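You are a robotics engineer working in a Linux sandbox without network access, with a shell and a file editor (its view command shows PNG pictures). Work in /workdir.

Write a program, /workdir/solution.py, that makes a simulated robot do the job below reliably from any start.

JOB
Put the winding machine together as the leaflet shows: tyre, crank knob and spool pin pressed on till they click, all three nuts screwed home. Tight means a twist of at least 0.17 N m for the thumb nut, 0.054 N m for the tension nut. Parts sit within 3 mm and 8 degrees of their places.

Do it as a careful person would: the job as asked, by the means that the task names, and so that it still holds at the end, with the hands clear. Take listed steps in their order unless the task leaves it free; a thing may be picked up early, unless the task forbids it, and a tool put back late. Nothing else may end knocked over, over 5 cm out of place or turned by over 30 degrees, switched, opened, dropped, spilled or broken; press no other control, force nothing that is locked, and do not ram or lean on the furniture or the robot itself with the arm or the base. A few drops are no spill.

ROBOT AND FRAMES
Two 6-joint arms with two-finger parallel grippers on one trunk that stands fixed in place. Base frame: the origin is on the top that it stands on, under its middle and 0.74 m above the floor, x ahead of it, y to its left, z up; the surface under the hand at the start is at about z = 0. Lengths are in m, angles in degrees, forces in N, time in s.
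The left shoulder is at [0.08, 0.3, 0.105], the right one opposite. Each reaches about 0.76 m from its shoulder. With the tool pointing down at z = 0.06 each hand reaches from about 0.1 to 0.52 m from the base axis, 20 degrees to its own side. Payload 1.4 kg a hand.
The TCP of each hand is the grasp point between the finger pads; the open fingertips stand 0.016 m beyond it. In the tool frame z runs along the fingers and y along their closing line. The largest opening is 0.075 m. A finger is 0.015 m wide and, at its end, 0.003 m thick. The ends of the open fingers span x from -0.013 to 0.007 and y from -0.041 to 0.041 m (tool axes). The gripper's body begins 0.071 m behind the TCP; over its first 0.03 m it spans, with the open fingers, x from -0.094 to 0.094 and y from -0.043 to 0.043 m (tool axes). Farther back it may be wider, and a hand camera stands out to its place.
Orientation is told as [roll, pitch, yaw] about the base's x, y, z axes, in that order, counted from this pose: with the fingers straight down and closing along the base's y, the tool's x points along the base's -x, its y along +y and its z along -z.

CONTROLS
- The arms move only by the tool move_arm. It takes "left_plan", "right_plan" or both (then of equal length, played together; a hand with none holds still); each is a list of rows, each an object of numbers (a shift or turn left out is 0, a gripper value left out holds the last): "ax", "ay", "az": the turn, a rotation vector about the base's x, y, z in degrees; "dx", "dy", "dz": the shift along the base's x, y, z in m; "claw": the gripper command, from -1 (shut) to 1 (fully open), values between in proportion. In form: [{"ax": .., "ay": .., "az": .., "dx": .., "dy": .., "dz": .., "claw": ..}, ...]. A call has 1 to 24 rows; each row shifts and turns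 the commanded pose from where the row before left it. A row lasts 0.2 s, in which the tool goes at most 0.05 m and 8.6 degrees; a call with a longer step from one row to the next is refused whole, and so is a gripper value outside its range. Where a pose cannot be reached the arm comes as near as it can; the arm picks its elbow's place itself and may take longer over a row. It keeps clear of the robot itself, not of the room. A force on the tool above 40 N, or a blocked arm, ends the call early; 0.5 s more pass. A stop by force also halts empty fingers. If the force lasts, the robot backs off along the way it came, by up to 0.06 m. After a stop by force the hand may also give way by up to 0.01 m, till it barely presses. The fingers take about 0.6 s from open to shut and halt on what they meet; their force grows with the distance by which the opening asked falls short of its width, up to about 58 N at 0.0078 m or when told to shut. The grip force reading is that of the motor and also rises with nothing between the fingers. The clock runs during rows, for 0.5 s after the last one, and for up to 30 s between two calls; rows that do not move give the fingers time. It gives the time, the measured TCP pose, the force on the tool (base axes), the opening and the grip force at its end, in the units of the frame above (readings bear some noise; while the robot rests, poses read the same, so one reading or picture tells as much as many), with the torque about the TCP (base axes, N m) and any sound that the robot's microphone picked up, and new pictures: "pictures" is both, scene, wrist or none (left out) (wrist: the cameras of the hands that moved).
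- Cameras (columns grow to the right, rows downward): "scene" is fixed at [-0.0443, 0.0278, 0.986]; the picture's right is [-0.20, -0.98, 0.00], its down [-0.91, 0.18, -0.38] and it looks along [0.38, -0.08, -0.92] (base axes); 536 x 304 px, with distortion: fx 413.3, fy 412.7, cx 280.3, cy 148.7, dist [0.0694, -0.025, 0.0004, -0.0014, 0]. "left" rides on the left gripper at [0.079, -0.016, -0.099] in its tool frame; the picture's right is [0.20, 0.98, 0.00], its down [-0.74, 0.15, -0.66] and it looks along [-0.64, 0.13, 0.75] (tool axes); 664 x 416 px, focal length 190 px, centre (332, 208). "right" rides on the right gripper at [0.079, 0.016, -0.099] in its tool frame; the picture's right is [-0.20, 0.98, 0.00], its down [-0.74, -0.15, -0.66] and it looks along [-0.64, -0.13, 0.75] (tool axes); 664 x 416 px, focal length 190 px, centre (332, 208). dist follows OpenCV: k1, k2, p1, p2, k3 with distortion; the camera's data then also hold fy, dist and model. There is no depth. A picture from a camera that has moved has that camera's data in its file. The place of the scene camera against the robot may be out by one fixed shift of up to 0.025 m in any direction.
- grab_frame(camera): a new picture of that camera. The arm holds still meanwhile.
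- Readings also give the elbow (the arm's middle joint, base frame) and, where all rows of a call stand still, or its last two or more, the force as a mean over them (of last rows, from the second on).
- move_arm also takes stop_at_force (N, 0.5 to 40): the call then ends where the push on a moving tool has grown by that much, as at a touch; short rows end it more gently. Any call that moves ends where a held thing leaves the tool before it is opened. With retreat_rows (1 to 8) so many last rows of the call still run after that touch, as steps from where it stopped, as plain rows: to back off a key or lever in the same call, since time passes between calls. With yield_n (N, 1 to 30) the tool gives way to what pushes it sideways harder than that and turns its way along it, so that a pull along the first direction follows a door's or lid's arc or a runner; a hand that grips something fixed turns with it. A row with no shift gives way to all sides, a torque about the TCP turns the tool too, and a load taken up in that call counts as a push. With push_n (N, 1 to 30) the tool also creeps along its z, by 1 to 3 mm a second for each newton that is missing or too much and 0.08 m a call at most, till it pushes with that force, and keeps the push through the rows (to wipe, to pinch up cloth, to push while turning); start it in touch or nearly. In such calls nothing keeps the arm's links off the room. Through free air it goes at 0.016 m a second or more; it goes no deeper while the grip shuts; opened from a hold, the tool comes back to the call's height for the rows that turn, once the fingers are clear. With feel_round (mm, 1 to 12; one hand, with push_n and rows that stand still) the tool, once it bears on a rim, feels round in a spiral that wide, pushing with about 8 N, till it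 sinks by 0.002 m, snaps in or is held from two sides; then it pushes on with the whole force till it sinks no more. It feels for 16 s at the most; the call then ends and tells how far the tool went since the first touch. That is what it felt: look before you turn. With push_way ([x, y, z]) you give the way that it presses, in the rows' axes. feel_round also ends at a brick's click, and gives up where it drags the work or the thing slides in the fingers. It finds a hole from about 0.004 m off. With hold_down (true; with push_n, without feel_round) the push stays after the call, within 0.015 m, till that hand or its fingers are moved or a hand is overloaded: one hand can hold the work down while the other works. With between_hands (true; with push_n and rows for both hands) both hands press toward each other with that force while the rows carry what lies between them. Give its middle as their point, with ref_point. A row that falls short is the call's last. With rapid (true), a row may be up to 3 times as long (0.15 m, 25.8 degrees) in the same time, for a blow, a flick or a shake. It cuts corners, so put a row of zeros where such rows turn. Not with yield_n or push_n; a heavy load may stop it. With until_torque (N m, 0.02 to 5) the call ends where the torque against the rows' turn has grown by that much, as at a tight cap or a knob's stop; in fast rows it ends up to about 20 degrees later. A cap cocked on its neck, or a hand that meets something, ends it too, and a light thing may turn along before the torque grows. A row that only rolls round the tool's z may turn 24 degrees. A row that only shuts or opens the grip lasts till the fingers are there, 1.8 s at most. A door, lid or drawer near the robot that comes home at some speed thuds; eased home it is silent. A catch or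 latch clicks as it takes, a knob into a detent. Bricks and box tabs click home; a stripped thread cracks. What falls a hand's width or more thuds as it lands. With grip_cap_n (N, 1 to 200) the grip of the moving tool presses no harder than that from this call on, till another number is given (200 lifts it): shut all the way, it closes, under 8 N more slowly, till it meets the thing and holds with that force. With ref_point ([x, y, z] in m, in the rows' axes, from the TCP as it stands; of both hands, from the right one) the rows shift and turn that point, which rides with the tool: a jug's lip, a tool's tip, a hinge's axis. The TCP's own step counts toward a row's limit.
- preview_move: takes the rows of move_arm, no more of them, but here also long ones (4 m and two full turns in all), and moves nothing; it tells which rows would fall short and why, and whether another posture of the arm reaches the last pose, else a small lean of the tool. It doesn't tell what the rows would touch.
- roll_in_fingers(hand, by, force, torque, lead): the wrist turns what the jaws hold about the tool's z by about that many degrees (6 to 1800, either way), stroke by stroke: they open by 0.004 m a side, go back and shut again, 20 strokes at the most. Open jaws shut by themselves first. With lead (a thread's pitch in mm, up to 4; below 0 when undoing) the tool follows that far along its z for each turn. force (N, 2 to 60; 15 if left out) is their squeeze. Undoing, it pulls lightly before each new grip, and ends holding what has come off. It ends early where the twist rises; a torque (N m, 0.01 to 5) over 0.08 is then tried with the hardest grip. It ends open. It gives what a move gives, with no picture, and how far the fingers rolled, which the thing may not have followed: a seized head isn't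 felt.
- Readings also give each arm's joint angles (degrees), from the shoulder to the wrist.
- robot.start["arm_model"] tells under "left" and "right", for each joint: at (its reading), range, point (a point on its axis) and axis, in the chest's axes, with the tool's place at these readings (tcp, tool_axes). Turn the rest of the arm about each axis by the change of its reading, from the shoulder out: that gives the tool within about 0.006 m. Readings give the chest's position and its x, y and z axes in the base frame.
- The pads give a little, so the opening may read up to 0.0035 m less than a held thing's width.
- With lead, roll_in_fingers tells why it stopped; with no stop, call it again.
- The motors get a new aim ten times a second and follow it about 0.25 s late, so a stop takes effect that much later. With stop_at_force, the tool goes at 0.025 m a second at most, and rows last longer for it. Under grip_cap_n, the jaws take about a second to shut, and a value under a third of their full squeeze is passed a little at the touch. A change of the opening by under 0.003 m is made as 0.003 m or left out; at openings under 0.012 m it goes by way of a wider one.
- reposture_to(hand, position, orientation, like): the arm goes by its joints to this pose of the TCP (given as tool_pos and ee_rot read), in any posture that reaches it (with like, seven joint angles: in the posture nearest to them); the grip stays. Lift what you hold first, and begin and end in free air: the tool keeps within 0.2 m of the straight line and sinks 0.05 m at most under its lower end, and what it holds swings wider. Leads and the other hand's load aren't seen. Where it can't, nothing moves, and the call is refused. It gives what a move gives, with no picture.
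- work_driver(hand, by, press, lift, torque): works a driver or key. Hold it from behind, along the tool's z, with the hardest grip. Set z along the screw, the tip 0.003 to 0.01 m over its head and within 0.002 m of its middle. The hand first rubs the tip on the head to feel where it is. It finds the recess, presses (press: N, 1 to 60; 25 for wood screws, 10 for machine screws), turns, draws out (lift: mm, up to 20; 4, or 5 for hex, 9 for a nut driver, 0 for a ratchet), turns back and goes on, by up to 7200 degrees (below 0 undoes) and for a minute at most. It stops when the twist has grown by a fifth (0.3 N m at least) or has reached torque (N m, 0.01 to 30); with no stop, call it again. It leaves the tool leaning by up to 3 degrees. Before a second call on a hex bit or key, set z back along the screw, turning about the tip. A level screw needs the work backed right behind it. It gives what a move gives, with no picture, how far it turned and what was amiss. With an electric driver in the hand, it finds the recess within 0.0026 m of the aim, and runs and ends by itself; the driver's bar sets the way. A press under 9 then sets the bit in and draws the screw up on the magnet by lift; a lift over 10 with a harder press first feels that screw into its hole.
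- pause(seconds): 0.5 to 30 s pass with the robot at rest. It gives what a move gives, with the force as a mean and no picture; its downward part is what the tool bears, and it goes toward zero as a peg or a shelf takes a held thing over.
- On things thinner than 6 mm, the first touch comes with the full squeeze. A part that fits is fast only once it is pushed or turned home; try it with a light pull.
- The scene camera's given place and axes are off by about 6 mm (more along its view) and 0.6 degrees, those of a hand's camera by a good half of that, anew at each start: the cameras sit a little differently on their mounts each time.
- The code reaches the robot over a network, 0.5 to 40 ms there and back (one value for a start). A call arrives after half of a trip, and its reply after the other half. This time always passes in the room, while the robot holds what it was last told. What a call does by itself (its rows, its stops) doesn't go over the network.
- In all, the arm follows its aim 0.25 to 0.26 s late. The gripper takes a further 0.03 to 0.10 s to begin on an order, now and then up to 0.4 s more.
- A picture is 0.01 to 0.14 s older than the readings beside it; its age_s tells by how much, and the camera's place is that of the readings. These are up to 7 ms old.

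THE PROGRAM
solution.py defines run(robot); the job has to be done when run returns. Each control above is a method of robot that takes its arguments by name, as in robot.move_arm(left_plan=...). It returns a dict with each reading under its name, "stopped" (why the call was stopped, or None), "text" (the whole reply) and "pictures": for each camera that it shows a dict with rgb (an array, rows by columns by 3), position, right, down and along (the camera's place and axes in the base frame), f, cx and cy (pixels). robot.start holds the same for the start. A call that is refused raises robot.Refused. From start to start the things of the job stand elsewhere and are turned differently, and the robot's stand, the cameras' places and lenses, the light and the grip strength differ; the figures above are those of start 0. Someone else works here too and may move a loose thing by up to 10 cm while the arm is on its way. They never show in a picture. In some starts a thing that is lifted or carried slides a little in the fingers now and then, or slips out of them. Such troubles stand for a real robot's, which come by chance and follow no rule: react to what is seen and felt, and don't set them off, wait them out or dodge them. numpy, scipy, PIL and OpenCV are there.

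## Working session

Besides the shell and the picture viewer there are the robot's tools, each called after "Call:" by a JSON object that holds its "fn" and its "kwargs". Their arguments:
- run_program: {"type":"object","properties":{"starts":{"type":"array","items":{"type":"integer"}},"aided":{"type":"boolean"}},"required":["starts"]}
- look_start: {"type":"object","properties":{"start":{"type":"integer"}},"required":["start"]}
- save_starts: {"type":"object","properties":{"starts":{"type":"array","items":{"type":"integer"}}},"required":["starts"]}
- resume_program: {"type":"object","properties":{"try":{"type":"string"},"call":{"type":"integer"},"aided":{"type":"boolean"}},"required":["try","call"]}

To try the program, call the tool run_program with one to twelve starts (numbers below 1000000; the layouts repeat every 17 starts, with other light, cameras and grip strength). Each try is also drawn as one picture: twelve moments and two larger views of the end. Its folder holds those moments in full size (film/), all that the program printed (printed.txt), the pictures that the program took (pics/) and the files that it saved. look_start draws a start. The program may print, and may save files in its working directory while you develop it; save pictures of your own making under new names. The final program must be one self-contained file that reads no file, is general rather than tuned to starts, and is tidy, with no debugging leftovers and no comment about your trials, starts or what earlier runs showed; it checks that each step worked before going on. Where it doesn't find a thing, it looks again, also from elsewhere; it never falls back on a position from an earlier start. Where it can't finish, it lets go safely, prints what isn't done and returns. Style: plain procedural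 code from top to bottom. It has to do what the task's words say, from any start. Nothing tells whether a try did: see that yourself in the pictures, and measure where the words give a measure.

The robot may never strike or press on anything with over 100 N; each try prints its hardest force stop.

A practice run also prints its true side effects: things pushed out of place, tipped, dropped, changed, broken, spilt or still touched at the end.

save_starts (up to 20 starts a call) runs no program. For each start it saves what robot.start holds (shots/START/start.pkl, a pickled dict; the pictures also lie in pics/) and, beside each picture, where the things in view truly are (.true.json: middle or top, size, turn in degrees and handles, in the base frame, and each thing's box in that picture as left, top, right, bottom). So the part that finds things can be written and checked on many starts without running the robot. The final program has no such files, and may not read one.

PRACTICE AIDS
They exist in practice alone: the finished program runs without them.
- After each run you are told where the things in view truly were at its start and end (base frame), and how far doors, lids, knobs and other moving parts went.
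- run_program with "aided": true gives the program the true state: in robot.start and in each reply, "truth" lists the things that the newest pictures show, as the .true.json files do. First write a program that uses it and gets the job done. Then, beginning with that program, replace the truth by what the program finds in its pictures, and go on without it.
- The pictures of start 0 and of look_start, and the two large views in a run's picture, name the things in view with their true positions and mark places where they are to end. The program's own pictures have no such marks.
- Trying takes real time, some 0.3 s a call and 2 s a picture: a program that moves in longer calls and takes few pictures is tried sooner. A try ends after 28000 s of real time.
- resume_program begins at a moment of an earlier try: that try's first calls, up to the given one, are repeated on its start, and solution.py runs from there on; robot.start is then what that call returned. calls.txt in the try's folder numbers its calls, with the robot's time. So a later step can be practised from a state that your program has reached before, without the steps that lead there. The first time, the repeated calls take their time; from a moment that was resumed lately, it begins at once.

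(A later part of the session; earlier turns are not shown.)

```bash
cd /workdir; cat src/p2*.py src/p8*.py
```

```text
POSTS = dict(first=(-71.9, -22), second=(82, -22), spindle=(-25.5, -22), wheel=(26.1, -22), tension=(-44.9, 38), stub=(55, 42))
DECK = 13
DECK_OUTLINE = box(-101.2, 101.2, -65.4, 65.4)


def post(name, radius, top):
    return lathe([(0, DECK), (radius, DECK), (radius, top - 1.5), (radius - 1, top), (0, top)], POSTS[name])


BASE = shape(loft((2.3, box(-101.3, 101.3, -65.5, 65.5)), (DECK, DECK_OUTLINE), step=3),
             post('first', 2.9, 53), post('second', 2.9, 53), post('spindle', 2.8, 29.2), post('wheel', 2.8, 29.2), post('stub', 2.8, 21.2),
             lathe([(0, DECK), (7.8, DECK), (7.8, 20.9), (3.4, 20.9), (3.4, 33.3), (2.4, 34.3), (2.4, 43.4), (1.4, 44.6), (0, 44.6)],
                   POSTS['tension']))
DECK_TOP = shape(loft((DECK - 0.1, DECK_OUTLINE), (DECK, DECK_OUTLINE), step=4))
FINGER_SECTIONS = [(-62, -62, 8.2, 3.5, 25), (-46, -45.2, 7.6, 2.3, 19.1), (-13.2, -29, 6.2, 0.3, 6.8),
                   (2.5, -18.2, 5.6, 0.15, 4.4), (16, -6.3, 5.1, 0, 2.3)]
FINGERS = {side: shape(loft(*[(z, [(far, side * 0.57), (near, side * (0.57 + bevel)), (near, side * (0.57 + thick)),
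                                   (far, side * (0.57 + thick))][::side])
                              for z, far, near, bevel, thick in FINGER_SECTIONS], step=2)) for side in (1, -1)}
PALM = shape(loft((-200, box(-62, 20, -68, 68)), (-60, box(-62, 20, -68, 68)), step=200))


def turned(*profile):
    return shape(lathe(profile))


def bore(radius, depth, at):
    """The upper rim of a round hole."""
    rim = lathe([(radius, depth), (radius, 0), (radius + 1, 0), (radius + 1, depth)], at)
    return dict(edges=rim['edges'][:1], walls=[], rings=[], hulls=[])


def square_bore(half, depth):
    """The upper rim of a square hole."""
    rims = np.array(loft((depth - 1, box(-half, half, -half, half)), (depth, box(-half, half, -half, half)))['edges'])
    rim = rims[rims[:, 2] > (depth - 0.1) * MM]
    rim[:, 6:9] *= -1
    return dict(edges=[rim], walls=[], rings=[], hulls=[])


def nut(radius, collar, hole):
    return turned((hole, 0), (collar, 0), (collar, 4.6), (radius, 4.6), (radius, 13.9), (hole, 13.9))


CRANK_HALF = [(-9.8, -5.3), (-8.5, -8.3), (-5.5, -9.6), (31.3, -7.2), (34.4, -5.9), (35.7, -2.9)]
CRANK_OUTLINE = CRANK_HALF + [(x, -y) for x, y in CRANK_HALF[::-1]]
CRANK_THROW = 27.9
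BAR_HOLES = dict(first=(-76.9, 3.2), spindle=(-30.6, 6.35), wheel=(21, 9.35), second=(76.9, 3.2))
BODIES = {
    'spindle': turned((0, 0.2), (10.9, 0.2), (10.9, 1.7), (7.95, 1.7), (7.95, 12.5), (5.95, 14.9), (5.95, 31.6), (2.55, 31.6),
                      (2.55, 44.8), (1.55, 46), (0, 46)),
    'tyre': turned((8.05, 1.2), (12.85, 1.2), (12.85, 8.6), (8.05, 8.6)),
    'wheel': shape(lathe([(0, 0.3), (37.7, 0.3), (37.7, 11.4), (31.8, 11.4), (31.8, 5.3), (11.7, 5.3), (8.85, 8.7), (8.85, 35.6), (0, 35.6)]),
                   loft((35.6, box(-4.5, 4.5, -4.5, 4.5)), (44.5, box(-4.5, 4.5, -4.5, 4.5)), (46, box(-3.5, 3.5, -3.5, 3.5)))),
    'spacer': turned((3.2, 0.5), (7.65, 0.5), (7.65, 19.5), (3.2, 19.5)),
    'bar': shape(loft((0.25, box(-90.9, 90.9, -15, 15)), (7.8, box(-90.9, 90.9, -15, 15)), step=2.5),
                 *[bore(radius, 7.8, (x, 0)) for x, radius in BAR_HOLES.values()]),
    'thumb nut': nut(11.9, 8.4, 2.9),
    'disc': turned((4.5, 0), (10.7, 0), (13, 3), (10.7, 6), (4.5, 6), (3.6, 5), (3.6, 1)),
    'tension nut': nut(10.6, 7.3, 2.5),
    'crank': shape(loft((0.2, CRANK_OUTLINE), (8.9, CRANK_OUTLINE)), square_bore(4.55, 8.9),
                   lathe([(0, 8.9), (3, 8.9), (3, 17.8), (2, 19), (0, 19)], (CRANK_THROW, 0))),
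    'knob': turned((3.9, 0.4), (6.5, 0.4), (6.8, 5.6), (8.35, 14), (8.2, 23), (5.7, 27.4), (0, 27.4), (0, 10), (3.9, 10)),
    'spool pin': turned((3.6, 0.2), (9.9, 0.2), (9.9, 11.7), (2.95, 11.7), (2.95, 54), (1.45, 57), (0, 57), (0, 9), (3.6, 9)),
    'bobbin': turned((3.1, 0.3), (10, 0.3), (10, 1), (4.35, 1), (4.35, 11), (10, 11), (10, 11.7), (3.1, 11.7)),
    'spool': turned((4, 0.7), (13.9, 0.7), (13.9, 3.2), (13.1, 3.2), (13.1, 39.9), (13.9, 39.9), (13.9, 42.4), (4, 42.4)),
}
TRAY_FLOOR, TRAY_RIM = 6, 13
TRAYS = [shape(loft((0, box(-120, 120, -half, half)), (TRAY_FLOOR, box(-120, 120, -half, half)), step=400),
               *[loft((0, side), (TRAY_RIM, side), step=4)
                 for side in (box(-120, -115, -half, half), box(115, 120, -half, half),
                              box(-120, 120, -half, 5 - half), box(-120, 120, half - 5, half))]) for half in (100, 115)]
DARK, METAL = ((-0.9, 0.06, 0.06), (0.35, 0.13, 0.14)), ((0, 0.09, 0.15), (1.2, 0.15, 0.24))
WHITE = (0.28, 0.04, 0.08), (0.3, 0.1, 0.11)
COLOURS = {'spindle': METAL, 'tyre': DARK, 'wheel': ((-0.5, 0.85, 0.06), (0.5, 0.3, 0.2)), 'spacer': DARK, 'bar': WHITE,
           'thumb nut': ((-0.15, 0.22, 0.95), (0.7, 0.18, 0.4)), 'disc': METAL, 'tension nut': DARK, 'crank': DARK,
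           'knob': ((0.12, 0.19, 0.31), (0.35, 0.12, 0.12)), 'spool pin': WHITE, 'bobbin': METAL,
           'spool': ((0, 0.45, 0.25), (0.7, 0.4, 0.3))}
TIP = 16.5
# Each grip's width, its height over the part's foot and its depth in the fingers (mm), and its force.
GRIPS = {'spindle': (11.9, 26, 8, 30), 'tyre': (25.7, 5.5, 3.5, 6), 'wheel': (17.7, 28, 10, 45), 'spacer': (15.3, 14, 6, 25),
         'bar': (30, 4, 3.5, 55), 'thumb nut': (23.8, 9.3, 5, 25), 'disc': (26, 3, 4, 25), 'tension nut': (21.2, 9.3, 5, 25),
         'crank': (19.2, 4.5, 3.5, 40), 'knob': (16.6, 19, 6, 50), 'spool pin': (19.8, 7, 5, 50), 'bobbin': (20, 6, 5.5, 15),
         'spool': (27.8, 8, 6.5, 20), 'shaft': (5.9, 26, 6, 30), 'crank pin': (6, 14.5, 4.5, 40),
         'knob ends': (26.5, 13.9, 6, 20), 'spacer ends': (19, 10, 5.5, 20)}
# How much higher (mm) a part comes to sit in the fingers than the pictures before the grasp suggest.
GRIP_CREEP = 1.1
PRESS_FITS = ('knob', 'spool pin')
# For each nut, the twist (N m) to which it is tightened and the grip (N) for that.
TWISTS = {'thumb nut': (0.25, 40), 'tension nut': (0.09, 20)}
HAND_BLOCKS = [(-71, box(-95, 95, -44, 44)), (-62, box(-62, 20, -68, 68))]
HAND = shape(*[loft((-150, outline), (z, outline), step=200) for z, outline in HAND_BLOCKS])
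HAND_CORNERS = np.array([(x, y, z) for front, outline in HAND_BLOCKS for x, y in outline for z in (front, -130)]) * MM
FINGER_CORNERS = np.array([(x, y, z) for z, far, near, _, thick in FINGER_SECTIONS[1:] for x in (far, (far + near) / 2, near)
                           for y in (0, thick)]) * MM


def placed(*but):
    return [thing for thing in cell['things'] if thing['pose'] is not None and not any(thing is other for other in but)]


def solids(*but):
    """All that is known to stand on the table, as (body, pose)."""
    return [(BASE, cell['places'][-1])] + cell['trays'] + cell['stands'] + [(BODIES[thing['name']], thing['pose']) for thing in placed(*but)]


def outline_points(bodies):
    return np.vstack([carry(T, body['edges'][:, :3]) for body, T in bodies])


def clutter(place, *but):
    """Points on and under all that stands near a place."""
    points = outline_points(solids(*but))
    points = points[np.linalg.norm((points - place)[:, :2], axis=1) < 0.14]
    points = (points[:, None] - np.arange(0, 0.09, 0.005)[:, None] * Z).reshape(-1, 3)
    points = points[points[:, 2] > 2 * MM]
    return points[np.unique(np.round(points / (2 * MM)).astype(int) @ [1, 2000, 4000000], return_index=True)[1]]


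def finger_points(tool, width):
    return np.vstack([carry(tool, (FINGER_CORNERS + Y * width / 2) * [1, side, 1]) for side in (1, -1)])


def in_bounds(tool, width):
    """Whether the hand stays above the floor, off the robot's pole and, where it is low, close to the trays."""
    tips, corners = finger_points(tool, width), carry(tool, HAND_CORNERS)
    if (tips[:, 2] - floor_at(tips)).min() < 0 or (corners[:, 2] - floor_at(corners)).min() < 5 * MM:
        return False
    rims = outline_points(cell['trays'])
    beyond = corners[:, 0] - 0.4 * corners[:, 2] > rims[:, 0].max() + 0.035
    aside = (corners[:, 2] < 0.12) & ((corners[:, 1] > rims[:, 1].max() + 0.085) | (corners[:, 1] < rims[:, 1].min() - 0.15))
    return not (beyond | aside | (np.hypot(*corners[:, :2].T) < 0.06)).any()


def clearance(cloud, tool, width, opening):
    """How far (mm) the hand stays from the points while its fingers go between a width and an opening."""
    local = carry(inv(tool), cloud)
    high = local[local[:, 2] < -60 * MM]
    gap = abs(local[:, 1])
    local[:, 1] = np.where(gap < width / 2 + 1.5 * MM, gap - width / 2, np.maximum(1.5 * MM, gap - opening / 2))
    near = local[(local[:, 2] < 22 * MM) & (local[:, 1] < 30 * MM) & (abs(local[:, 0] + 25 * MM) < 40 * MM)]
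    return -max(depth_in(FINGERS[1], near).max(initial=-1), depth_in(HAND, high).max(initial=-1) + 4 * MM) / MM


def with_level_y(T):
    """The pose of a round part, spun about its axis so that its y is level."""
    return frame(T[:3, 3], turn(Z, np.degrees(np.arctan2(T[1, 2], T[0, 2]))) @ turn(Y, tilt_of(T)))


def grasps(arm, thing):
    """All the ways to hold a thing with the fingers more or less down, the cheapest first."""
    name, T = thing['name'], thing['pose']
    poses = [T] + [T @ frame(2 * middle_of(BODIES[name]), turn(Y, 180))] * int(name in REVERSIBLE and tilt_of(T) > 45)
    grips = ['shaft'] if name == 'spool pin' and tilt_of(T) > 30 else [name] + ['crank pin'] * (name == 'crank')
    grips += [name + ' ends'] * int(name in ('knob', 'spacer') and tilt_of(T) > 60)
    ahead, ways = bearing_from(arm, T[:3, 3]), []
    for grip, pose in product(grips, poses if name in KEYED else map(with_level_y, poses)):
        _, height, bite, _ = GRIPS[grip]
        point, endwise = np.array([CRANK_THROW * (grip == 'crank pin'), 0, height]) * MM, grip.endswith('ends')
        for spin, lean in product(range(0, 360, 180 if grip in KEYED else 15), (-90, 90) if endwise else range(-180, 180, 5)):
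            spun = pose @ frame(R=turn(Z, spin))
            R = spun[:3, :3] @ turn(Y, -lean) @ turn(Z, 90 * endwise) @ DOWN
            slant, sideways = np.degrees(np.arccos(np.clip(-R[2, 2], -1, 1))), abs(np.degrees(np.arcsin(np.clip(R[2, 1], -1, 1))))
            roll = wrapped(np.degrees(np.arctan2(-R[0, 1], R[1, 1])) - ahead)
            if slant < 47 and sideways < 35 and abs(roll) < 135:
                direct = lean == 0 and grip == name and tilt_of(pose) < 10
                cost = 1.5 * (not direct) + np.interp(abs(lean), (45, 55, 60), (0, 0.5, 2)) + slant / 80 + sideways / 20 + abs(roll) / 300
                ways += [dict(cost=cost + 0.4 * less, grip=grip, point=point, direct=direct, pose=pose if name in KEYED else spun, lean=lean,
                              tool=frame(carry(pose, point), R) @ frame((0, 0, (bite - less - TIP) * MM)))
                         for less in (0, 1, 2.2, 3.5) if bite - less + 4 * abs(R[2, 0]) > 2.2]
    return sorted(ways, key=lambda way: way['cost'])


def plan_grasp(arm, thing, seat):
    """The best way to take a thing, and whether it can go from there straight to its seat; None if there is no way."""
    name = thing['name']
    points = outline_points([(BODIES[name], thing['pose'])])
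    above = (points[:, 2] - floor_at(points)).min()
    rise = np.clip(above - 7 * MM * (name in ON_STANDS and above > 3.5 * MM), -4 * MM, 4 * MM)
    around, best, most, previews = clutter(points.mean(0), thing) + rise * Z, None, -np.inf, 0
    for way in grasps(arm, thing):
        tool, width = way['tool'], GRIPS[way['grip']][0] * MM
        if 4.5 - way['cost'] <= most or previews > 60:
            break
        if not in_bounds(raised(tool, -rise / MM), width + 8 * MM):
            continue
        (q, short), hover = posture(arm, tool), np.clip((points[:, 2].max() - finger_points(tool, width)[:, 2].min()) / MM + 10, 20, 45)
        if short > 1.5:
            continue
        failures = sum(np.linalg.norm(twist_between(tool, other) * [1, 1, 1, 0.04, 0.04, 0.04]) < 0.016 for other in thing['shunned'])
        penalty = way['cost'] + 2 * failures + max(0, 28 - elbow_room(arm, q)) / 5
        if 4.5 - penalty <= most or elbow_room(arm, q) < -12:
            continue
        cloud = np.vstack([around, points[abs(carry(inv(tool), points)[:, 1]) > width / 2 + 1.5 * MM]])
        room, opening = max((min(clearance(cloud, tool, width, width + 2 * gap * MM), gap / 2 + 1), width + 2 * gap * MM) for gap in (3, 4.5, 7))
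        merit = room - penalty - 3 * (room < 0.5) - 3 * (room < -0.6)
        if merit <= most or room < -2.5:
            continue
        previews += 1
        if reachable(arm, tool, hover):
            if way['direct'] and name in KEYED:
                way['direct'] = all(reachable(arm, raised(T @ inv(way['pose']) @ tool, 25)) for T in (seat, frame(seat[:3, 3], cell['places'][-1][:3, :3])))
                merit -= 1.45 * (not way['direct'])
            if merit > most:
                best, most = dict(way, opening=opening, hover=hover), merit
                best.update(room=room, rise=rise, elbow=elbow_room(arm, q), previews=previews)  #D
    return best


def free_spots(arm, owner):
    """Places within easy reach of a part's own arm with room round them, the best for the arm that holds it first."""
    rims = outline_points(cell['trays'])
    spots = np.array([polar(owner, bearing, radius, 0) for bearing in range(-60, 31, 3) for radius in np.arange(0.23, 0.38, 0.015)])
    spots = spots[(spots[:, 1] < rims[:, 1].max()) & (spots[:, 1] > rims[:, 1].min()) & (floor_at(spots) < DECK * MM)]
    spots[:, 2] = floor_at(spots)
    points = outline_points(solids())[::2, :2]
    room = np.array([np.linalg.norm(points - spot[:2], axis=1).min() for spot in spots])
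    worth = np.minimum(room, 0.05) - 0.04 * np.linalg.norm(spots - tool_now(arm)[:3, 3], axis=1) - 0.1 * abs(radius_from(owner, spots) - 0.28)
    worth -= 0.3 * np.maximum(radius_from(arm, spots) - 0.45, 0)
    chosen = []
    for spot in spots[np.argsort(-worth)][:120]:
        chosen += [spot] * all(np.linalg.norm(spot - other) > 0.03 for other in chosen)
    return chosen[:5]


def plan_rest(arm, thing):
    """Where to set the load down: upright if the hand can lean so far, else lying so that it can next time. Gives (pose, tool)."""
    name, held, width = thing['name'], thing['held'], arm['width']
    lying, spots, foot = LYING_TILTS.get(name, 90), free_spots(arm, thing['arm']), thing['arm']['points'][0]
    for tilts in ((0, 4, -4, 8, -8, 12, -12), (lying, -lying)):
        best = -np.inf, None
        for spot in spots:
            cloud = clutter(spot)
            for tilt, roll in product(tilts, range(-180, 180, 15)):
                R = turn(Z, bearing_from(arm, spot) + roll) @ turn(Y, tilt)
                pose = resting(name, spot, R)
                points, tool = outline_points([(BODIES[name], pose)]), pose @ inv(held)
                awkward = abs(abs(roll) - 90) / 30 if name in KEYED else 3 * max(0, R[:2, 2] @ unit((spot - foot)[:2]) + 0.3)
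                merit = 6 - awkward * (name in KEYED or abs(tilt) > 45) - abs(roll) / 200 - (abs(tilt) < 45) * abs(tilt) / 8
                if merit > best[0] and tool[2, 2] < -0.6 and in_bounds(raised(tool, 1.5), width + 12 * MM):
                    apart = np.linalg.norm(points[::8, None, :2] - cloud[::3, :2], axis=2).min(initial=1) / MM
                    room = min(6, clearance(cloud, tool, width, width + 14 * MM), apart - 6)
                    if room > 1 and merit + room - 6 > best[0] and reachable(arm, tool, 25):
                        best = merit + room - 6, (pose, tool)
            if best[0] > 4.4:
                break
        if best[1] is not None:
            return best[1]
    return None


def tool_for(seat, held, yaw):
    """The tool's pose that puts a round load upright on a seat, the camera looking toward the yaw."""
    load = pointing((0, 0, 0), yaw) @ held
    return frame(seat[:3, 3], levelled(load)[:3, :3]) @ inv(held)


def plan_yaw(arm, thing, seat, lift, rolls=range(-90, 91, 10)):
    """The yaw at which the hand has most room at a seat, and sees it best; None if the seat is out of reach."""
    cloud, ahead = clutter(seat[:3, 3], thing), bearing_from(arm, seat[:3, 3])
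    wide = cloud[np.linalg.norm((cloud - seat[:3, 3])[:, :2], axis=1) > arm['width'] / 2 + 2 * MM]
    others = solids(thing)
    worth = []
    for roll in rolls:
        tool = tool_for(seat, thing['held'], ahead + roll)
        eye, top = (raised(tool, lift) @ camera_on_tool(arm))[:3, 3], raised(seat, lift - 5)[:3, 3] + 12 * MM * unit(tool[:3, 0])
        screened = any(hidden(body, carry(inv(T), top[None]), carry(inv(T), eye))[0] for body, T in others)
        worth.append((min(clearance(wide, tool, arm['width'], arm['width'] + 10 * MM), 8) - abs(roll) / 60 - 3 * screened, ahead + roll))
    for _, yaw in sorted(worth, reverse=True):
        tool = tool_for(seat, thing['held'], yaw)
        if posture(arm, raised(tool, lift))[1] < 3 and reachable(arm, tool):
            return yaw
    return None
```

```bash
cd /workdir; cat src/p1*.py src/p3*.py
```

```text
import re
from itertools import product

import cv2
import numpy as np
from scipy.optimize import linear_sum_assignment
from scipy.spatial import ConvexHull
from scipy.spatial.transform import Rotation

MM = 1e-3
X, Y, Z = np.eye(3)


def unit(v):
    return v / np.maximum(np.linalg.norm(v, axis=-1, keepdims=True), 1e-12)


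def turn(axis, degrees):
    return cv2.Rodrigues(np.radians(degrees) * np.asarray(axis, float))[0]


def rotvec(R):
    return Rotation.from_matrix(R).as_rotvec()


def frame(place=(0, 0, 0), R=None):
    T = np.eye(4)
    T[:3, 3] = place
    if R is not None:
        T[:3, :3] = R
    return T


def inv(T):
    return frame(-T[:3, :3].T @ T[:3, 3], T[:3, :3].T)


def carry(T, points):
    return np.asarray(points) @ T[:3, :3].T + T[:3, 3]


def nudged(T, twist, about=None):
    """T shifted by twist[:3] and turned by twist[3:] about a point (its own origin if none is given)."""
    about = T[:3, 3] if about is None else about
    R = cv2.Rodrigues(np.asarray(twist[3:], float))[0]
    return frame(about + twist[:3] + R @ (T[:3, 3] - about), R @ T[:3, :3])


def twist_between(A, B, about=None):
    """The twist that takes A to B."""
    about = A[:3, 3] if about is None else about
    D = B @ inv(A)
    return np.r_[carry(D, about) - about, rotvec(D[:3, :3])]


def cross(a, b):
    return a[..., [1, 2, 0]] * b[..., [2, 0, 1]] - a[..., [2, 0, 1]] * b[..., [1, 2, 0]]


def lathe(profile, at=(0, 0), step=1.5):
    """A turned solid; the profile (radius, height in mm) runs from its foot outward and up."""
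    rz = np.array(profile, float) * MM
    centre = np.r_[np.array(at) * MM, 0]
    along = np.roll(rz, -1, 0) - rz
    normal = unit(np.c_[along[:, 1], -along[:, 0]])
    edges, walls, rings = [], [], []
    for k, (r, z) in enumerate(rz):
        if r > 0:
            angle = np.linspace(0, 2 * np.pi, int(np.clip(2 * np.pi * r / (step * MM), 12, 90)), endpoint=False)
            out = np.c_[np.cos(angle), np.sin(angle), 0 * angle]
            before, after = normal[k - 1], normal[k]
            convex = np.full(len(out), before[0] * after[1] - before[1] * after[0] > 0)
            edges.append(np.c_[centre + r * out + z * Z, cross(Z, out), before[0] * out + before[1] * Z,
                               after[0] * out + after[1] * Z, convex])
        count = int(along[k, 1] / (step * MM) + 0.2)
        if r > 0 and count > 0:
            walls += [np.r_[centre[:2], rz[k] + along[k] * (i + 0.5) / count, normal[k]] for i in range(count)]
    levels = np.unique(rz[:, 1])
    for low, high in zip(levels, levels[1:]):
        ends = sorted(sorted(a[0] + d[0] * (z - a[1]) / d[1] for z in (low, high))
                      for a, d in zip(rz, along) if min(a[1], a[1] + d[1]) < (low + high) / 2 < max(a[1], a[1] + d[1]))
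        rings += [np.r_[centre[:2], inner[1], outer[0], low, high] for inner, outer in zip(ends[::2], ends[1::2])]
    return dict(edges=edges, walls=walls, rings=rings, hulls=[])


def loft(*sections, step=1.5):
    """A solid through convex sections (height, anticlockwise corners; in mm), from the lowest up."""
    rims = np.array([[(x, y, z) for x, y in corners] for z, corners in sections], float) * MM
    around = np.roll(rims, -1, 1) - rims
    sides = unit(cross(around[:-1] + around[1:], np.diff(rims, axis=0)))
    faces = np.concatenate([0 * sides[:1] - Z, sides, 0 * sides[:1] + Z])
    edges = []
    for level, k in np.ndindex(rims.shape[:2]):
        lines = [(around[level, k], faces[level, k], faces[level + 1, k])]
        if level < len(sides):
            lines.append((rims[level + 1, k] - rims[level, k], sides[level, k - 1], sides[level, k]))
        for run, one, other in lines:
            count = round(np.linalg.norm(run) / (step * MM))
            edges += [np.r_[rims[level, k] + run * (i + 0.5) / count, unit(run), one, other, 1] for i in range(count)]
    hulls = [np.unique(ConvexHull(np.vstack(pair)).equations.round(7), axis=0) for pair in zip(rims, rims[1:])]
    return dict(edges=edges, walls=[], rings=[], hulls=hulls)


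def box(x0, x1, y0, y1):
    return [(x0, y0), (x1, y0), (x1, y1), (x0, y1)]


def shape(*solids):
    whole = {key: [row for solid in solids for row in solid[key]] for key in ('edges', 'walls', 'rings', 'hulls')}
    for key, width in (('edges', 13), ('walls', 6), ('rings', 6)):
        whole[key] = np.vstack(whole[key] + [np.zeros((0, width))])
    return whole


def depth_in(body, points):
    """How far inside the body each point lies; below zero, about how far outside."""
    x, y, inner, outer, low, high = body['rings'].T
    radius, z = np.hypot(points[:, :1] - x, points[:, 1:2] - y), points[:, 2:]
    depths = [np.minimum(np.minimum(np.where(inner > 0, radius - inner, 1), outer - radius), np.minimum(z - low, high - z))]
    depths += [-(points @ hull[:, :3].T + hull[:, 3]).max(1, keepdims=True) for hull in body['hulls']]
    return np.hstack(depths).max(1)


def hidden(body, points, eye, slack=0.3 * MM):
    """Which points the body hides from the eye (all in the body's frame)."""
    ray = eye - points
    result = np.zeros(len(points), bool)
    if len(body['rings']):
        x, y, inner, outer, low, high = body['rings'].T
        dx, dy, dz = ray[:, :1], ray[:, 1:2], np.where(abs(ray[:, 2:]) < 1e-9, 1e-9, ray[:, 2:])
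        px, py, pz = points[:, :1] - x, points[:, 1:2] - y, points[:, 2:]
        a, b = (low - pz) / dz, (high - pz) / dz
        enter, leave = np.maximum(np.minimum(a, b), 0.004), np.minimum(np.maximum(a, b), 1)
        nearest = np.clip(-(px * dx + py * dy) / (dx * dx + dy * dy + 1e-12), enter, leave)
        least, first, last = (np.hypot(px + t * dx, py + t * dy) for t in (nearest, enter, leave))
        result |= ((enter < leave) & (least < outer - slack) & (np.maximum(first, last) > inner + slack)).any(1)
    for hull in body['hulls']:
        rate = ray @ hull[:, :3].T
        t = -(points @ hull[:, :3].T + hull[:, 3] + slack) / np.where(abs(rate) < 1e-12, 1e-12, rate)
        result |= np.where(rate < 0, t, 0).max(1) < np.where(rate >= 0, t, 1).min(1)
    return result


def contour(body, eye):
    """The body's edges that the eye sees: points, directions, and whether they lie on an outline."""
    edges = body['edges']
    to_eye = eye - edges[:, :3]
    front_a, front_b = (np.sum(to_eye * edges[:, k:k + 3], 1) > 0 for k in (6, 9))
    outline = (front_a != front_b) & (edges[:, 12] > 0)
    keep = outline | (front_a & front_b & (np.sum(edges[:, 6:9] * edges[:, 9:12], 1) < 0.75))
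    points, ways, outlines = [edges[keep, :3]], [edges[keep, 3:6]], [outline[keep]]
    x, y, r, z, nr, nz = body['walls'].T
    cosine = (r - nz * (eye[2] - z) / nr) / (np.hypot(eye[0] - x, eye[1] - y) + 1e-9)
    for side in (-1, 1):
        angle = np.arctan2(eye[1] - y, eye[0] - x) + side * np.arccos(np.clip(cosine, -1, 1))
        seen = abs(cosine) < 1
        points.append(np.c_[x + r * np.cos(angle), y + r * np.sin(angle), z][seen])
        ways.append(np.c_[-nz * np.cos(angle), -nz * np.sin(angle), nr][seen])
        outlines.append(seen[seen])
    points, ways, outlines = np.vstack(points), np.vstack(ways), np.concatenate(outlines)
    free = ~hidden(body, points, eye)
    return points[free], ways[free], outlines[free]
def pixels(shot, points):
    local = (points - shot['pose'][:3, 3]) @ shot['pose'][:3, :3]
    return local[..., :2] / np.maximum(local[..., 2:], 1e-4) * shot['f'] + shot['centre']


def sample(image, uv, how=cv2.INTER_LINEAR):
    return cv2.remap(image, uv.astype(np.float32), None, how)


def in_picture(shot, uv, margin=3):
    height, width = shot['image'].shape[:2]
    return (uv[..., 0] > margin) & (uv[..., 1] > margin) & (uv[..., 0] < width - margin) & (uv[..., 1] < height - margin)


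def visible_edges(shot, body, T, screens=()):
    """The body's edges in a shot: world points, pixels, normals in the picture, outline flags."""
    eye = shot['pose'][:3, 3]
    points, ways, outline = contour(body, carry(inv(T), eye))
    points, ways = carry(T, points), ways @ T[:3, :3].T
    uv = pixels(shot, points)
    keep = in_picture(shot, uv)
    for screen, where in screens:
        back = inv(where)
        keep[keep] = ~hidden(screen, carry(back, points[keep]), carry(back, eye), -0.6 * MM)
    tangent = unit(pixels(shot, points + 0.1 * MM * ways) - uv)
    return points[keep], uv[keep], np.c_[tangent[:, 1], -tangent[:, 0]][keep], outline[keep]


def edge_offsets(shot, uv, normal, reach):
    """How far along each normal the likeliest edge lies, and how clear it is (0 to 1)."""
    s = np.arange(-round(4 * reach) - 2, round(4 * reach) + 3) / 2
    spots = uv[:, None] + s[:, None] * normal[:, None]
    gx, gy = (np.float32(sample(shot[key], spots, cv2.INTER_CUBIC)) / 64 for key in ('gx', 'gy'))
    nx, ny = normal.T.astype(np.float32)[:, :, None, None]
    across, along = ((gx * nx + gy * ny) ** 2).sum(2), ((gx * ny - gy * nx) ** 2).sum(2)
    clear = np.maximum(across - along, 0) / (across + along + shot['noise'])
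    left, middle, right = (np.sqrt(across[:, k:k + len(s) - 2]) for k in range(3))
    peak = (middle >= left) & (middle >= right)
    merit = peak * clear[:, 1:-1] * np.sqrt(middle) * np.exp(-0.5 * (s[1:-1] / reach) ** 2)
    rows, best = np.arange(len(uv)), merit.argmax(1)
    left, middle, right = left[rows, best], middle[rows, best], right[rows, best]
    offset = s[best + 1] + np.clip(0.25 * (right - left) / np.maximum(2 * middle - left - right, 1e-6), -0.25, 0.25)
    return offset, (merit[rows, best] > 0) * clear[rows, best + 1]


def pixel_gradient(shot, points, normal):
    """Pixels along the normal per metre that a point moves."""
    R = shot['pose'][:3, :3]
    local = (points - shot['pose'][:3, 3]) @ R
    return np.c_[normal, -np.sum(normal * local[:, :2], 1) / local[:, 2]] * shot['f'] / local[:, 2:] @ R.T


def develop(picture):
    """A picture with its colour gradients, and per pixel the direction (as a double angle) of a sharp edge there."""
    smooth = cv2.GaussianBlur(np.float32(picture['rgb']), (0, 0), 0.5)
    gx, gy = (cv2.Scharr(smooth, cv2.CV_32F, *order, scale=1 / 32) for order in ((1, 0), (0, 1)))
    xx, yy, xy = (np.einsum('ijk,ijk->ij', a, b) for a, b in ((gx, gx), (gy, gy), (gx, gy)))
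    noise = 8 * float(np.percentile((xx + yy)[::4, ::4], 35)) + 4
    slope = np.sqrt(xx + yy)
    ridge = np.clip(3 * (slope - 0.85 * cv2.GaussianBlur(slope, (0, 0), 1.5)) / (slope + noise ** 0.5), 0, 1)
    edges = np.dstack([xx - yy, 2 * xy]) * (ridge / (xx + yy + noise / 4))[..., None]
    return dict(image=np.array(picture['rgb'], np.uint8), gx=np.int16(64 * gx), gy=np.int16(64 * gy), noise=noise, edges=edges,
                f=picture['f'], centre=np.array([picture['cx'], picture['cy']]) - 0.5)


def agreement(shot, body, T, screens, shifts, most=1000):
    """For each shift of a body, how much of its edges lies along the picture's; and how much there is to see."""
    points, _, normal, outline = visible_edges(shot, body, T, screens)
    if len(points) < 4:
        return np.zeros(len(shifts)), 0
    every = 1 + len(points) // most
    points, normal, worth = points[::every], normal[::every], np.where(outline, 1, 0.6)[::every] * every
    wanted = np.c_[normal[:, 0] ** 2 - normal[:, 1] ** 2, 2 * normal[:, 0] * normal[:, 1]] * worth[:, None]
    R, eye = shot['pose'][:3, :3], shot['pose'][:3, 3]
    lens = np.array([[shot['f'], 0, 0], [0, shot['f'], 0], [*shot['centre'], 1]])
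    u, v, depth = (np.add.outer(a, b) for a, b in zip(np.float32(shifts @ R @ lens).T, np.float32((points - eye) @ R @ lens).T))
    field = cv2.remap(shot['edges'], u / depth, v / depth, cv2.INTER_LINEAR)
    return field.reshape(len(shifts), -1) @ np.float32(wanted.ravel()), worth.sum()


def grid(x, y, z=0, step=0.6):
    """Shifts up to so many millimetres either way."""
    ticks = [np.arange(-round(reach / step), round(reach / step) + 1) * step * MM for reach in (x, y, z)]
    return np.stack(np.meshgrid(*ticks), -1).reshape(-1, 3)


def search(views, poses, shifts):
    """Of the poses, each with any of the shifts, the one whose edges agree best with the views; and how well."""
    best = -1, poses[0]
    for T in poses:
        scores = [agreement(shot, body, T @ on, screens, shifts) for shot, body, on, screens in views]
        merit = sum(score for score, _ in scores) / (sum(count for _, count in scores) + 8)
        if merit.max() > best[0]:
            best = merit.max(), frame(shifts[merit.argmax()]) @ T
    return best[1], best[0]


def edge_terms(shot, body, T, reach, screens):
    """Normal equations for the twist of a body that lays its edges on the picture's, and the share that lie on them."""
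    points, uv, normal, outline = visible_edges(shot, body, T, screens)
    if len(points) < 4:
        return np.zeros((6, 6)), np.zeros(6), np.zeros(2)
    offset, clear = edge_offsets(shot, uv, normal, reach)
    gradient = pixel_gradient(shot, points, normal)
    rates = np.c_[gradient, cross(points - T[:3, 3], gradient)]
    scatter = max(0.45, reach / 2)
    worth = np.where(outline, 1, 0.4)
    weight = worth * clear / (scatter + offset ** 2 / scatter) ** 2
    return rates.T @ (rates * weight[:, None]), rates.T @ (weight * offset), np.array([worth @ (clear / (1 + offset ** 2)), worth.sum()])


def settle(views, T, spread, reaches=(3, 2, 1.5, 1, 1), guess=None, wobble=None):
    """Fits a pose to the edges in views (shot, body, pose of the body on T, screens); spread is its prior covariance.

    Gives the pose, the information that the edges hold on it, and the share of them that were found."""
    pose = T if guess is None else guess
    for reach in reaches:
        info, pull, found = np.zeros((6, 6)), np.zeros(6), np.zeros(2)
        for shot, body, on, screens in views:
            H, b, share = edge_terms(shot, body, pose @ on, reach, screens)
            lever = screws(np.tile(pose[:3, 3], (3, 1)), np.eye(3), (pose @ on)[:3, 3])
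            lever = np.c_[np.eye(6)[:, :3], lever]
            H, b = lever.T @ H @ lever, lever.T @ b
            soften = np.eye(6) if wobble is None else np.linalg.inv(np.eye(6) + H @ wobble)
            info, pull, found = info + soften @ H, pull + soften @ b, found + share
        moved = twist_between(T, pose)
        pose = nudged(T, spread @ np.linalg.solve(np.eye(6) + info @ spread, pull + info @ moved))
    return pose, info, found[0] / (found[1] + 3)


def screws(points, axes, about):
    """As columns, the twists about a point that unit turns round the given axes cause."""
    return np.r_[cross(axes, about - points).T, axes.T]


def spread_of(shift, tilt):
    """A pose covariance from deviations along (mm) and about (degrees) the three axes."""
    return np.diag(np.r_[np.broadcast_to(shift, 3) * MM, np.radians(np.broadcast_to(tilt, 3))] ** 2)


def greenness(image):
    red, green = np.float32(image[..., 0]), np.float32(image[..., 1])
    return (green - red) / (green + red + 20)


def green_only(shot):
    """The shot with nothing in it but the base's green."""
    mask = np.clip((cv2.GaussianBlur(greenness(shot['image']), (0, 0), 1) - 0.04) * 12, 0, 1) * 200
    return dict(shot, **develop(dict(rgb=np.dstack([mask, mask]), f=shot['f'], cx=shot['centre'][0] + 0.5, cy=shot['centre'][1] + 0.5)))
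```

```bash
cd /workdir; cat src/p6*.py src/p7*.py
```

```text
GROUND_STEP = 4 * MM
GROUND = np.dstack(np.meshgrid(np.arange(0, 0.62, GROUND_STEP), np.arange(-0.62, 0.62, GROUND_STEP), 0))
PINS = shape(*[post(name, 2.9, top) for name, top in (('first', 53), ('second', 53), ('spindle', 29.2), ('wheel', 29.2), ('tension', 44.6))])
CALIBRATION_STATIONS = [(-45, 0.24, 0.17, 0), (-60, 0.3, 0.13, 25), (-75, 0.24, 0.13, 0), (-45, 0.34, 0.11, 0), (-20, 0.33, 0.13, 0),
                        (-10, 0.26, 0.22, 20), (15, 0.24, 0.15, 0), (-30, 0.2, 0.12, -15), (-40, 0.38, 0.2, 25), (-30, 0.3, 0.11, -15)]


def yaw_of(T):
    return np.degrees(np.arctan2(T[1, 0], T[0, 0]))


def wrapped(degrees, period=360):
    return (degrees + period / 2) % period - period / 2


def unscreened(shot, points):
    """Which points lie in a shot and are not behind the hand."""
    eye = shot['pose'][:3, 3]
    free = in_picture(shot, pixels(shot, points))
    for body, T in shot['hand']:
        free[free] = ~hidden(body, carry(inv(T), points[free]), carry(inv(T), eye), -2 * MM)
    return free


def ground_map(shot, image, height):
    """An image of a shot laid out on the ground, and where the shot shows that ground."""
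    points = GROUND + height * MM * Z
    return sample(image, pixels(shot, points)), unscreened(shot, points.reshape(-1, 3)).reshape(points.shape[:2])


def spot_rectangle(evidence, halves):
    """Where on the ground the evidence fills a rectangle and stops at its sides, and how well."""
    around = np.dstack(np.meshgrid(*[np.arange(-48, 49) * GROUND_STEP / MM] * 2))
    best = -1, None
    for yaw in range(-90, 90, 3):
        outside = (abs(around @ turn(Z, yaw)[:2, :2]) - halves).max(2)
        kernel = (outside < 20) * np.where(outside < 0, 1, -1) / np.sum(outside < 0)
        merit = cv2.filter2D(np.float32(evidence), -1, kernel, borderType=cv2.BORDER_CONSTANT)
        if merit.max() > best[0]:
            best = merit.max(), frame(GROUND.reshape(-1, 3)[merit.argmax()], turn(Z, yaw))
    return best[1], best[0]


def spot_base(shot):
    """Where a shot shows a green plate of the base's size, either way round; None if nowhere."""
    green, seen = ground_map(shot, greenness(shot['image']), DECK)
    pose, merit = spot_rectangle(seen * np.where(green > 0.07, 1, -0.3), DECK_OUTLINE[2])
    return pose if merit > 0.3 else None


def fitted_bodies():
    return [(BODIES[thing['name']], thing['pose']) for thing in cell['things'] if thing['fitted']]


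def move_base(T):
    """Notes that the base, with all that is on it, now stands at T."""
    T = frame(T[:3, 3] * [1, 1, 0], turn(Z, yaw_of(T)))
    for thing in cell['things']:
        if thing['fitted']:
            thing['pose'] = T @ inv(cell['places'][-1]) @ thing['pose']
    cell['places'].append(T)


def right_way_round(shot, rough):
    """The base's pose in a shot, told from its half turn by the posts or else by how it stood before; None if nothing tells."""
    spread = spread_of(15, (4, 4, 6))
    pose = settle([(green_only(shot), DECK_TOP, np.eye(4), shot['hand'])], rough, spread, (10, 6, 4, 3, 2))[0]
    fits = [settle([(shot, BASE, np.eye(4), shot['hand'])], pose @ frame(R=turn(Z, yaw)), spread)[0] for yaw in (0, 180)]
    merits = [search([(shot, PINS, np.eye(4), shot['hand'])], [fit], grid(2, 2, 0, 1))[1] for fit in fits]
    if max(merits) > min(merits) + 0.1 and not fitted_bodies():
        return fits[np.argmax(merits)]
    return max(fits, key=lambda fit: fit[:3, 0] @ cell['places'][-1][:3, 0]) if cell['places'] else None


def station_pose(arm, station, target):
    """The tool at a station (bearing, radius, height, lean), turned so that a target shows beside the fingers."""
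    place = polar(arm, *station[:3])
    ahead = bearing_from(arm, place)
    toward = np.degrees(np.arctan2(*(target - place + 0.03 * turn(Z, ahead)[:, 0])[1::-1]))
    aside = np.clip(250 * (np.linalg.norm((target - place)[:2]) - 0.06), 0, 40) * (1 if station[0] % 2 else -1)
    return pointing(place, ahead + np.clip(wrapped(toward + aside - ahead), -100, 100), station[3])


def find_base(arm):
    """Looks for the base from one station after another, and notes where it stands."""
    for station in CALIBRATION_STATIONS:
        travel(arm, station_pose(arm, station, np.array([0.3, 0, 0])))
        shot = look(arm)
        rough = spot_base(shot)
        pose = None if rough is None else right_way_round(shot, rough)
        if pose is not None:
            move_base(pose)
            calibrate()
            if sight_base(shot, fitted_bodies(), pose) is not None:
                calibrate()
                return True
    return False


def learn_arm(arm, stations):
    """Pictures the base from many postures, to learn how the arm differs from its readings."""
    for station in stations:
        travel(arm, station_pose(arm, station, cell['places'][-1][:3, 3]))
        shot = look(arm)
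        rough = None if arm['sightings'] else spot_base(shot)
        pose = sight_base(shot, guess=None if rough is None else right_way_round(shot, rough))
        print('learn', shot['found'], None if pose is None else twist_between(cell['places'][-1], pose) * [1e3, 1e3, 1e3, 57, 57, 57])  #D
        calibrate()
    return len(arm['sightings']) > 4
TILE = 60
KEYED = ('bar', 'crank')
REVERSIBLE = ('tyre', 'spacer', 'disc', 'bobbin', 'spool')
ON_STANDS = ('bar', 'disc')
USUAL_TILTS = {'tension nut': (35,), 'thumb nut': (35,), 'spacer': (30, 60, 90), 'knob': (70, 90), 'spool pin': (80, 100)}
LYING_TILTS = {'spacer': 90, 'knob': 89, 'spool pin': 99, 'spindle': 99}
FALLEN_TILTS = (25, 50, 75, 90, 105, 140, 180)
SURVEY_STATIONS = [(-80, 0.18, 0.13, 70), (-70, 0.18, 0.13, 0), (-35, 0.18, 0.13, 0), (0, 0.18, 0.13, 0), (10, 0.18, 0.13, -70), (35, 0.18, 0.13, 0),
                   (25, 0.28, 0.13, 0), (0, 0.28, 0.13, 0), (-25, 0.28, 0.13, 0), (-50, 0.28, 0.13, 0),
                   (-35, 0.36, 0.115, 0), (-15, 0.36, 0.115, 0), (0, 0.36, 0.115, 0), (15, 0.36, 0.115, 0)]


def middle_of(body):
    return (body['edges'][:, :3].min(0) + body['edges'][:, :3].max(0)) / 2


def filling(body):
    """Points spread through a body."""
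    points = middle_of(body) + grid(*np.ptp(body['edges'][:, :3], axis=0) / 2 / MM, 2.3)
    return points[depth_in(body, points) > 0]


FILLINGS = {name: filling(body) for name, body in BODIES.items()}


def place_of(name, T):
    return carry(T, middle_of(BODIES[name]))


def tilt_of(T):
    return np.degrees(np.arccos(np.clip(T[2, 2], -1, 1)))


def levelled(T):
    """T turned by the least angle that makes its axis upright."""
    return frame(T[:3, 3], turn(unit(cross(T[:3, 2], Z)), tilt_of(T)) @ T[:3, :3])


def ground_blend(shots, images, height):
    """One map of the ground from an image of each shot, the nearer shots counting more."""
    total, weights = 0, 1e-9
    for shot, image in zip(shots, images):
        values, seen = ground_map(shot, image, height)
        weight = cv2.erode(np.float32(seen), np.ones((3, 3))) * (0.25 / np.linalg.norm(GROUND - shot['pose'][:3, 3], axis=2)) ** 6
        total, weights = total + weight * values, weights + weight
    return total / weights, weights > 0.1


def nearest_shots(shots, place, count):
    """The shots that show a place best."""
    around = place * [1, 1, 0] + grid(15, 15, 0, 15) + 10 * MM * Z
    worth = [unscreened(shot, around).mean() ** 2 / np.linalg.norm(place - shot['pose'][:3, 3]) for shot in shots]
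    return [shots[k] for k in np.argsort(worth)[::-1][:count] if worth[k] > max(1.5, 0.55 * max(worth))]


def find_tray(shots, side):
    """The grey tray on one side of the base, as (body, pose); None if there is none."""
    images = (np.float32(shot['image']) for shot in shots)
    warmth, seen = ground_blend(shots, ((image[..., 0] - image[..., 2]) / (image.sum(2) + 30) for image in images), TRAY_FLOOR)
    near = seen & (GROUND[..., 0] > 0.1) & (GROUND[..., 0] < 0.5) & (side * (GROUND[..., 1] - cell['places'][-1][1, 3]) > 0.05)
    threshold = np.mean(np.percentile(warmth[near], [8, 70]))
    fits = []
    for body in TRAYS:
        rough, merit = spot_rectangle(near * np.where(warmth < threshold, 1, -0.5), body['edges'][:, :2].max(0) / MM - 5)
        views = [(shot, body, np.eye(4), shot['hand']) for shot in nearest_shots(shots, rough[:3, 3], 5)]
        if merit > 0.3 and views:
            pose, _, found = settle(views, rough, spread_of((5, 5, 1), (0.2, 0.2, 3)), (5, 3, 2, 1.5), wobble=spread_of(1, 0.2))
            fits.append((found, body, pose))
    if not fits:
        return None
    _, body, pose = max(fits, key=lambda fit: fit[0])
    return body, frame(pose[:3, 3] * [1, 1, 0], turn(Z, yaw_of(pose)))


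def floor_at(places):
    """The height of whatever surface lies at each place."""
    height = np.zeros(len(places))
    for body, T in cell['trays']:
        height[(abs(carry(inv(T), places)[:, :2]) < body['edges'][:, :2].max(0) - 3 * MM).all(1)] = TRAY_FLOOR * MM
    height[(abs(carry(inv(cell['places'][-1]), places)[:, :2]) < np.array(DECK_OUTLINE[2]) * MM).all(1)] = DECK * MM
    return height


def colour_match(shot, name, points):
    """How like a part's colour the shot is at each point (0 to 1): by brightness, red to green and green to blue."""
    if 'light' not in shot:
        shot['light'] = np.median(shot['image'][::6, ::6]) + 8
    colour = sample(shot['image'], pixels(shot, points)[None])[0] + 8.0
    traits = np.log(np.c_[colour.mean(1) / shot['light'], colour[:, :2] / colour[:, 1:]])
    usual, scatter = COLOURS[name]
    return np.exp(-0.5 * np.sum(((traits - usual) / scatter) ** 2, 1))


def likeness(shots, name, T, screens=()):
    """How well shots bear out a part at a pose, by its edges and its colour."""
    scores, counts, matches = 0, 30, []
    for shot in shots:
        score, count = agreement(shot, BODIES[name], T, shot['hand'] + list(screens), grid(1, 1, 0, 0.5))
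        points = carry(T, FILLINGS[name][::1 + len(FILLINGS[name]) // 150])
        points = points[unscreened(shot, points)]
        scores, counts = scores + score.max(), counts + count
        matches += list(colour_match(shot, name, points)) if len(points) else []
    return scores / counts * min(1, 2 * np.mean(matches or [0]))


def attitudes(name, tilts):
    """A part's poses at these tilts and all bearings, its middle over the origin and its lowest point level with it."""
    body = BODIES[name]
    points = body['edges'][:, :3] - middle_of(body)
    for tilt in tilts:
        lean = turn(X if name in KEYED else Y, tilt)
        leant = points @ lean.T
        swing = np.hypot(*leant[:, :2].T).max() * (1 if name in KEYED else np.sin(np.radians(tilt)))
        span = 180 if name == 'bar' or name in REVERSIBLE and tilt == 90 else 360
        for yaw in np.linspace(0, span, int(np.radians(span) * swing / (5 * MM)) + 1, endpoint=False):
            yield frame(-leant[:, 2].min() * Z, turn(Z, yaw) @ lean) @ frame(-middle_of(body))


def resting(name, place, R):
    """The pose of a part that is turned by R and rests on the floor with its middle over a place."""
    T = frame(place, R) @ frame(-middle_of(BODIES[name]))
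    return raised(T, (floor_at(place[None])[0] - carry(T, BODIES[name]['edges'][:, :3])[:, 2].min()) / MM)


def softened(shots):
    return [dict(shot, edges=cv2.GaussianBlur(shot['edges'], (0, 0), 0.9)) for shot in shots]


def tiles_round(shots, middle, reach):
    """Square patches of ground round a place, each with the shots that show it best."""
    soft = softened(shots)
    tiles = [(place, nearest_shots(soft, place, 2)) for place in middle * [1, 1, 0] + grid(*reach, 0, TILE)]
    return [tile for tile in tiles if tile[1]]


def on_open_table(place):
    """Whether a place lies ahead of the robot's feet and short of the leaflet."""
    back = max((carry(T, body['edges'][:, :3])[:, 0].max() for body, T in cell['trays']), default=0.5)
    on_foot = any((abs(place - arm['points'][0])[:2] < (0.05, 0.11)).all() for arm in cell['arms'].values())
    return 0.04 < place[0] < back + 0.03 and not on_foot and np.linalg.norm(place) > 0.09


def scan(tiles, name, tilts, reach=TILE / 2):
    """The poses on the tiles that suit a part's edges best, the likeliest first."""
    body, poses, results = BODIES[name], list(attitudes(name, tilts)), []
    for place, shots in tiles:
        shifts = grid(reach, reach, 0, 2)
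        shifts[:, 2] = floor_at(place + shifts)
        shifts = np.vstack([shifts, shifts + 7 * MM * Z]) if name in ON_STANDS else shifts
        colour = np.mean([np.maximum(*[colour_match(shot, name, place + shifts + z * MM * Z) for z in (3, 9)]) for shot in shots], 0)
        if np.sum(colour > 0.3) < 6:
            continue
        merits = []
        for T in poses:
            scores = [agreement(shot, body, frame(place) @ T, shot['hand'], shifts, 90) for shot in shots]
            merits.append(sum(score for score, _ in scores) / (sum(count for _, count in scores) + 30))
        merits = np.array(merits) * np.minimum(1, 0.6 + colour)
        for _ in range(2):
            k, i = np.unravel_index(merits.argmax(), merits.shape)
            results.append((merits[k, i], place + shifts[i], frame(place + shifts[i]) @ poses[k]))
            merits[:, np.linalg.norm(shifts - shifts[i], axis=1) < 14 * MM] = -1
    kept = []
    for result in sorted(results, key=lambda result: -result[0]):
        if on_open_table(result[1]) and all(np.linalg.norm(result[1] - other[1]) > 14 * MM for other in kept):
            kept.append(result)
    return [T for _, _, T in kept]


def examine(shots, name, rough):
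    """Fits a part to the shots from a rough pose; gives how well they bear it out, and the pose."""
    body = BODIES[name]
    rims = [tray for tray in cell['trays'] if by_rim(tray, place_of(name, rough))]
    views = [(shot, body, np.eye(4), shot['hand'] + rims) for shot in shots]
    centre = frame(middle_of(body))
    centred = [(shot, body, inv(centre), screens) for shot, _, _, screens in views]
    starts = [rough]
    if name in KEYED or name in ('knob', 'spool pin') and tilt_of(rough) > 60:
        starts.append(nudged(rough, np.r_[0, 0, 0, 0, 0, np.pi], place_of(name, rough)))
    if name == 'wheel':
        starts = [rough @ frame(R=turn(Z, yaw)) for yaw in (0, 22, 45, 67)]
    fits = []
    for T in starts:
        if name == 'bar':
            T = settle(views, T, spread_of(3, (0, 0, 3)), (2.5, 2, 1.5), wobble=spread_of(0.6, 0.2))[0]
            T = search(views, [T], grid(24, 0, 0, 0.8) @ T[:3, :3].T)[0]
        free = settle(centred, T @ centre, spread_of(3, 10), (2.5, 2, 1.5, 1, 1), wobble=spread_of(0.6, 0.2))[0]
        fits.append((1 if rims or tilt_of(free) > 65 else 0.75, free @ inv(centre)))
        if tilt_of(free) < 20 or tilt_of(T) < 1:
            level = T if tilt_of(T) < 1 else levelled(free) @ inv(centre)
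            fits.append((1.1, settle(views, level, spread_of(2, (0, 0, 8)), (2, 1.5, 1, 1), wobble=spread_of(0.6, 0.2))[0]))
        if name in LYING_TILTS and abs(tilt_of(free) - LYING_TILTS[name]) < 25:
            lying = resting(name, place_of(name, free @ inv(centre)), turn(Z, yaw_of(free[:, [2]])) @ turn(Y, LYING_TILTS[name])) @ centre
            lying = settle(centred, lying, spread_of((2, 2, 0.5), (0, 0, 10)), (2, 1.5, 1, 1), wobble=spread_of(0.6, 0.2))[0]
            fits.append((1.15, lying @ inv(centre)))
    return max(((favour * likeness(shots, name, T, rims), T) for favour, T in fits), key=lambda fit: fit[0])


def by_rim(tray, place):
    return abs((abs(carry(inv(tray[1]), place)[:2]) - tray[0]['edges'][:, :2].max(0)).max()) < 25 * MM


def sightings_of(shots, tiles, name, tilts, most):
    """The places on the tiles where a part may lie, level or at these tilts; the likeliest first."""
    options = []
    for rough in scan(tiles, name, (0,))[:most] + (scan(tiles, name, tilts)[:most] if tilts else []):
        merit, T = examine(nearest_shots(shots, place_of(name, rough), 3), name, rough)
        options.append(dict(name=name, pose=T, merit=merit, place=place_of(name, T)))
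    return sorted(options, key=lambda option: -option['merit'])


def identify(shots, tiles, names):
    """Tells which of the named parts lie where on the tiles: a list of things, each with its name and pose."""
    options = [option for name in dict.fromkeys(names)
               for option in sightings_of(shots, tiles, name, USUAL_TILTS.get(name), 2 if name in ('bar', 'wheel') else 5)
               if floor_at(option['place'][None])[0] < DECK * MM]
    spots = []
    for option in sorted(options, key=lambda option: -option['merit']):
        option['spot'] = next((k for k, spot in enumerate(spots) if np.linalg.norm((spot - option['place'])[:2]) < 12 * MM), len(spots))
        spots += [option['place']] * (option['spot'] == len(spots))
    merits, best = np.zeros((len(names), len(spots))), {}
    for option in sorted(options, key=lambda option: option['merit']):
        merits[np.array(names) == option['name'], option['spot']] = option['merit']
        best[option['name'], option['spot']] = option
    cell['options'] = options  #D
    return [best[names[row], spot] for row, spot in zip(*linear_sum_assignment(-merits)) if merits[row, spot] > 0.15]


def survey(arm):
    """Shots of all the ground in front of an arm."""
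    shots = []
    for bearing, radius, height, aside in SURVEY_STATIONS:
        travel(arm, pointing(polar(arm, bearing, radius, height), arm['side'] * (bearing + aside)), width=0)
        shots.append(look(arm))
    return shots
```

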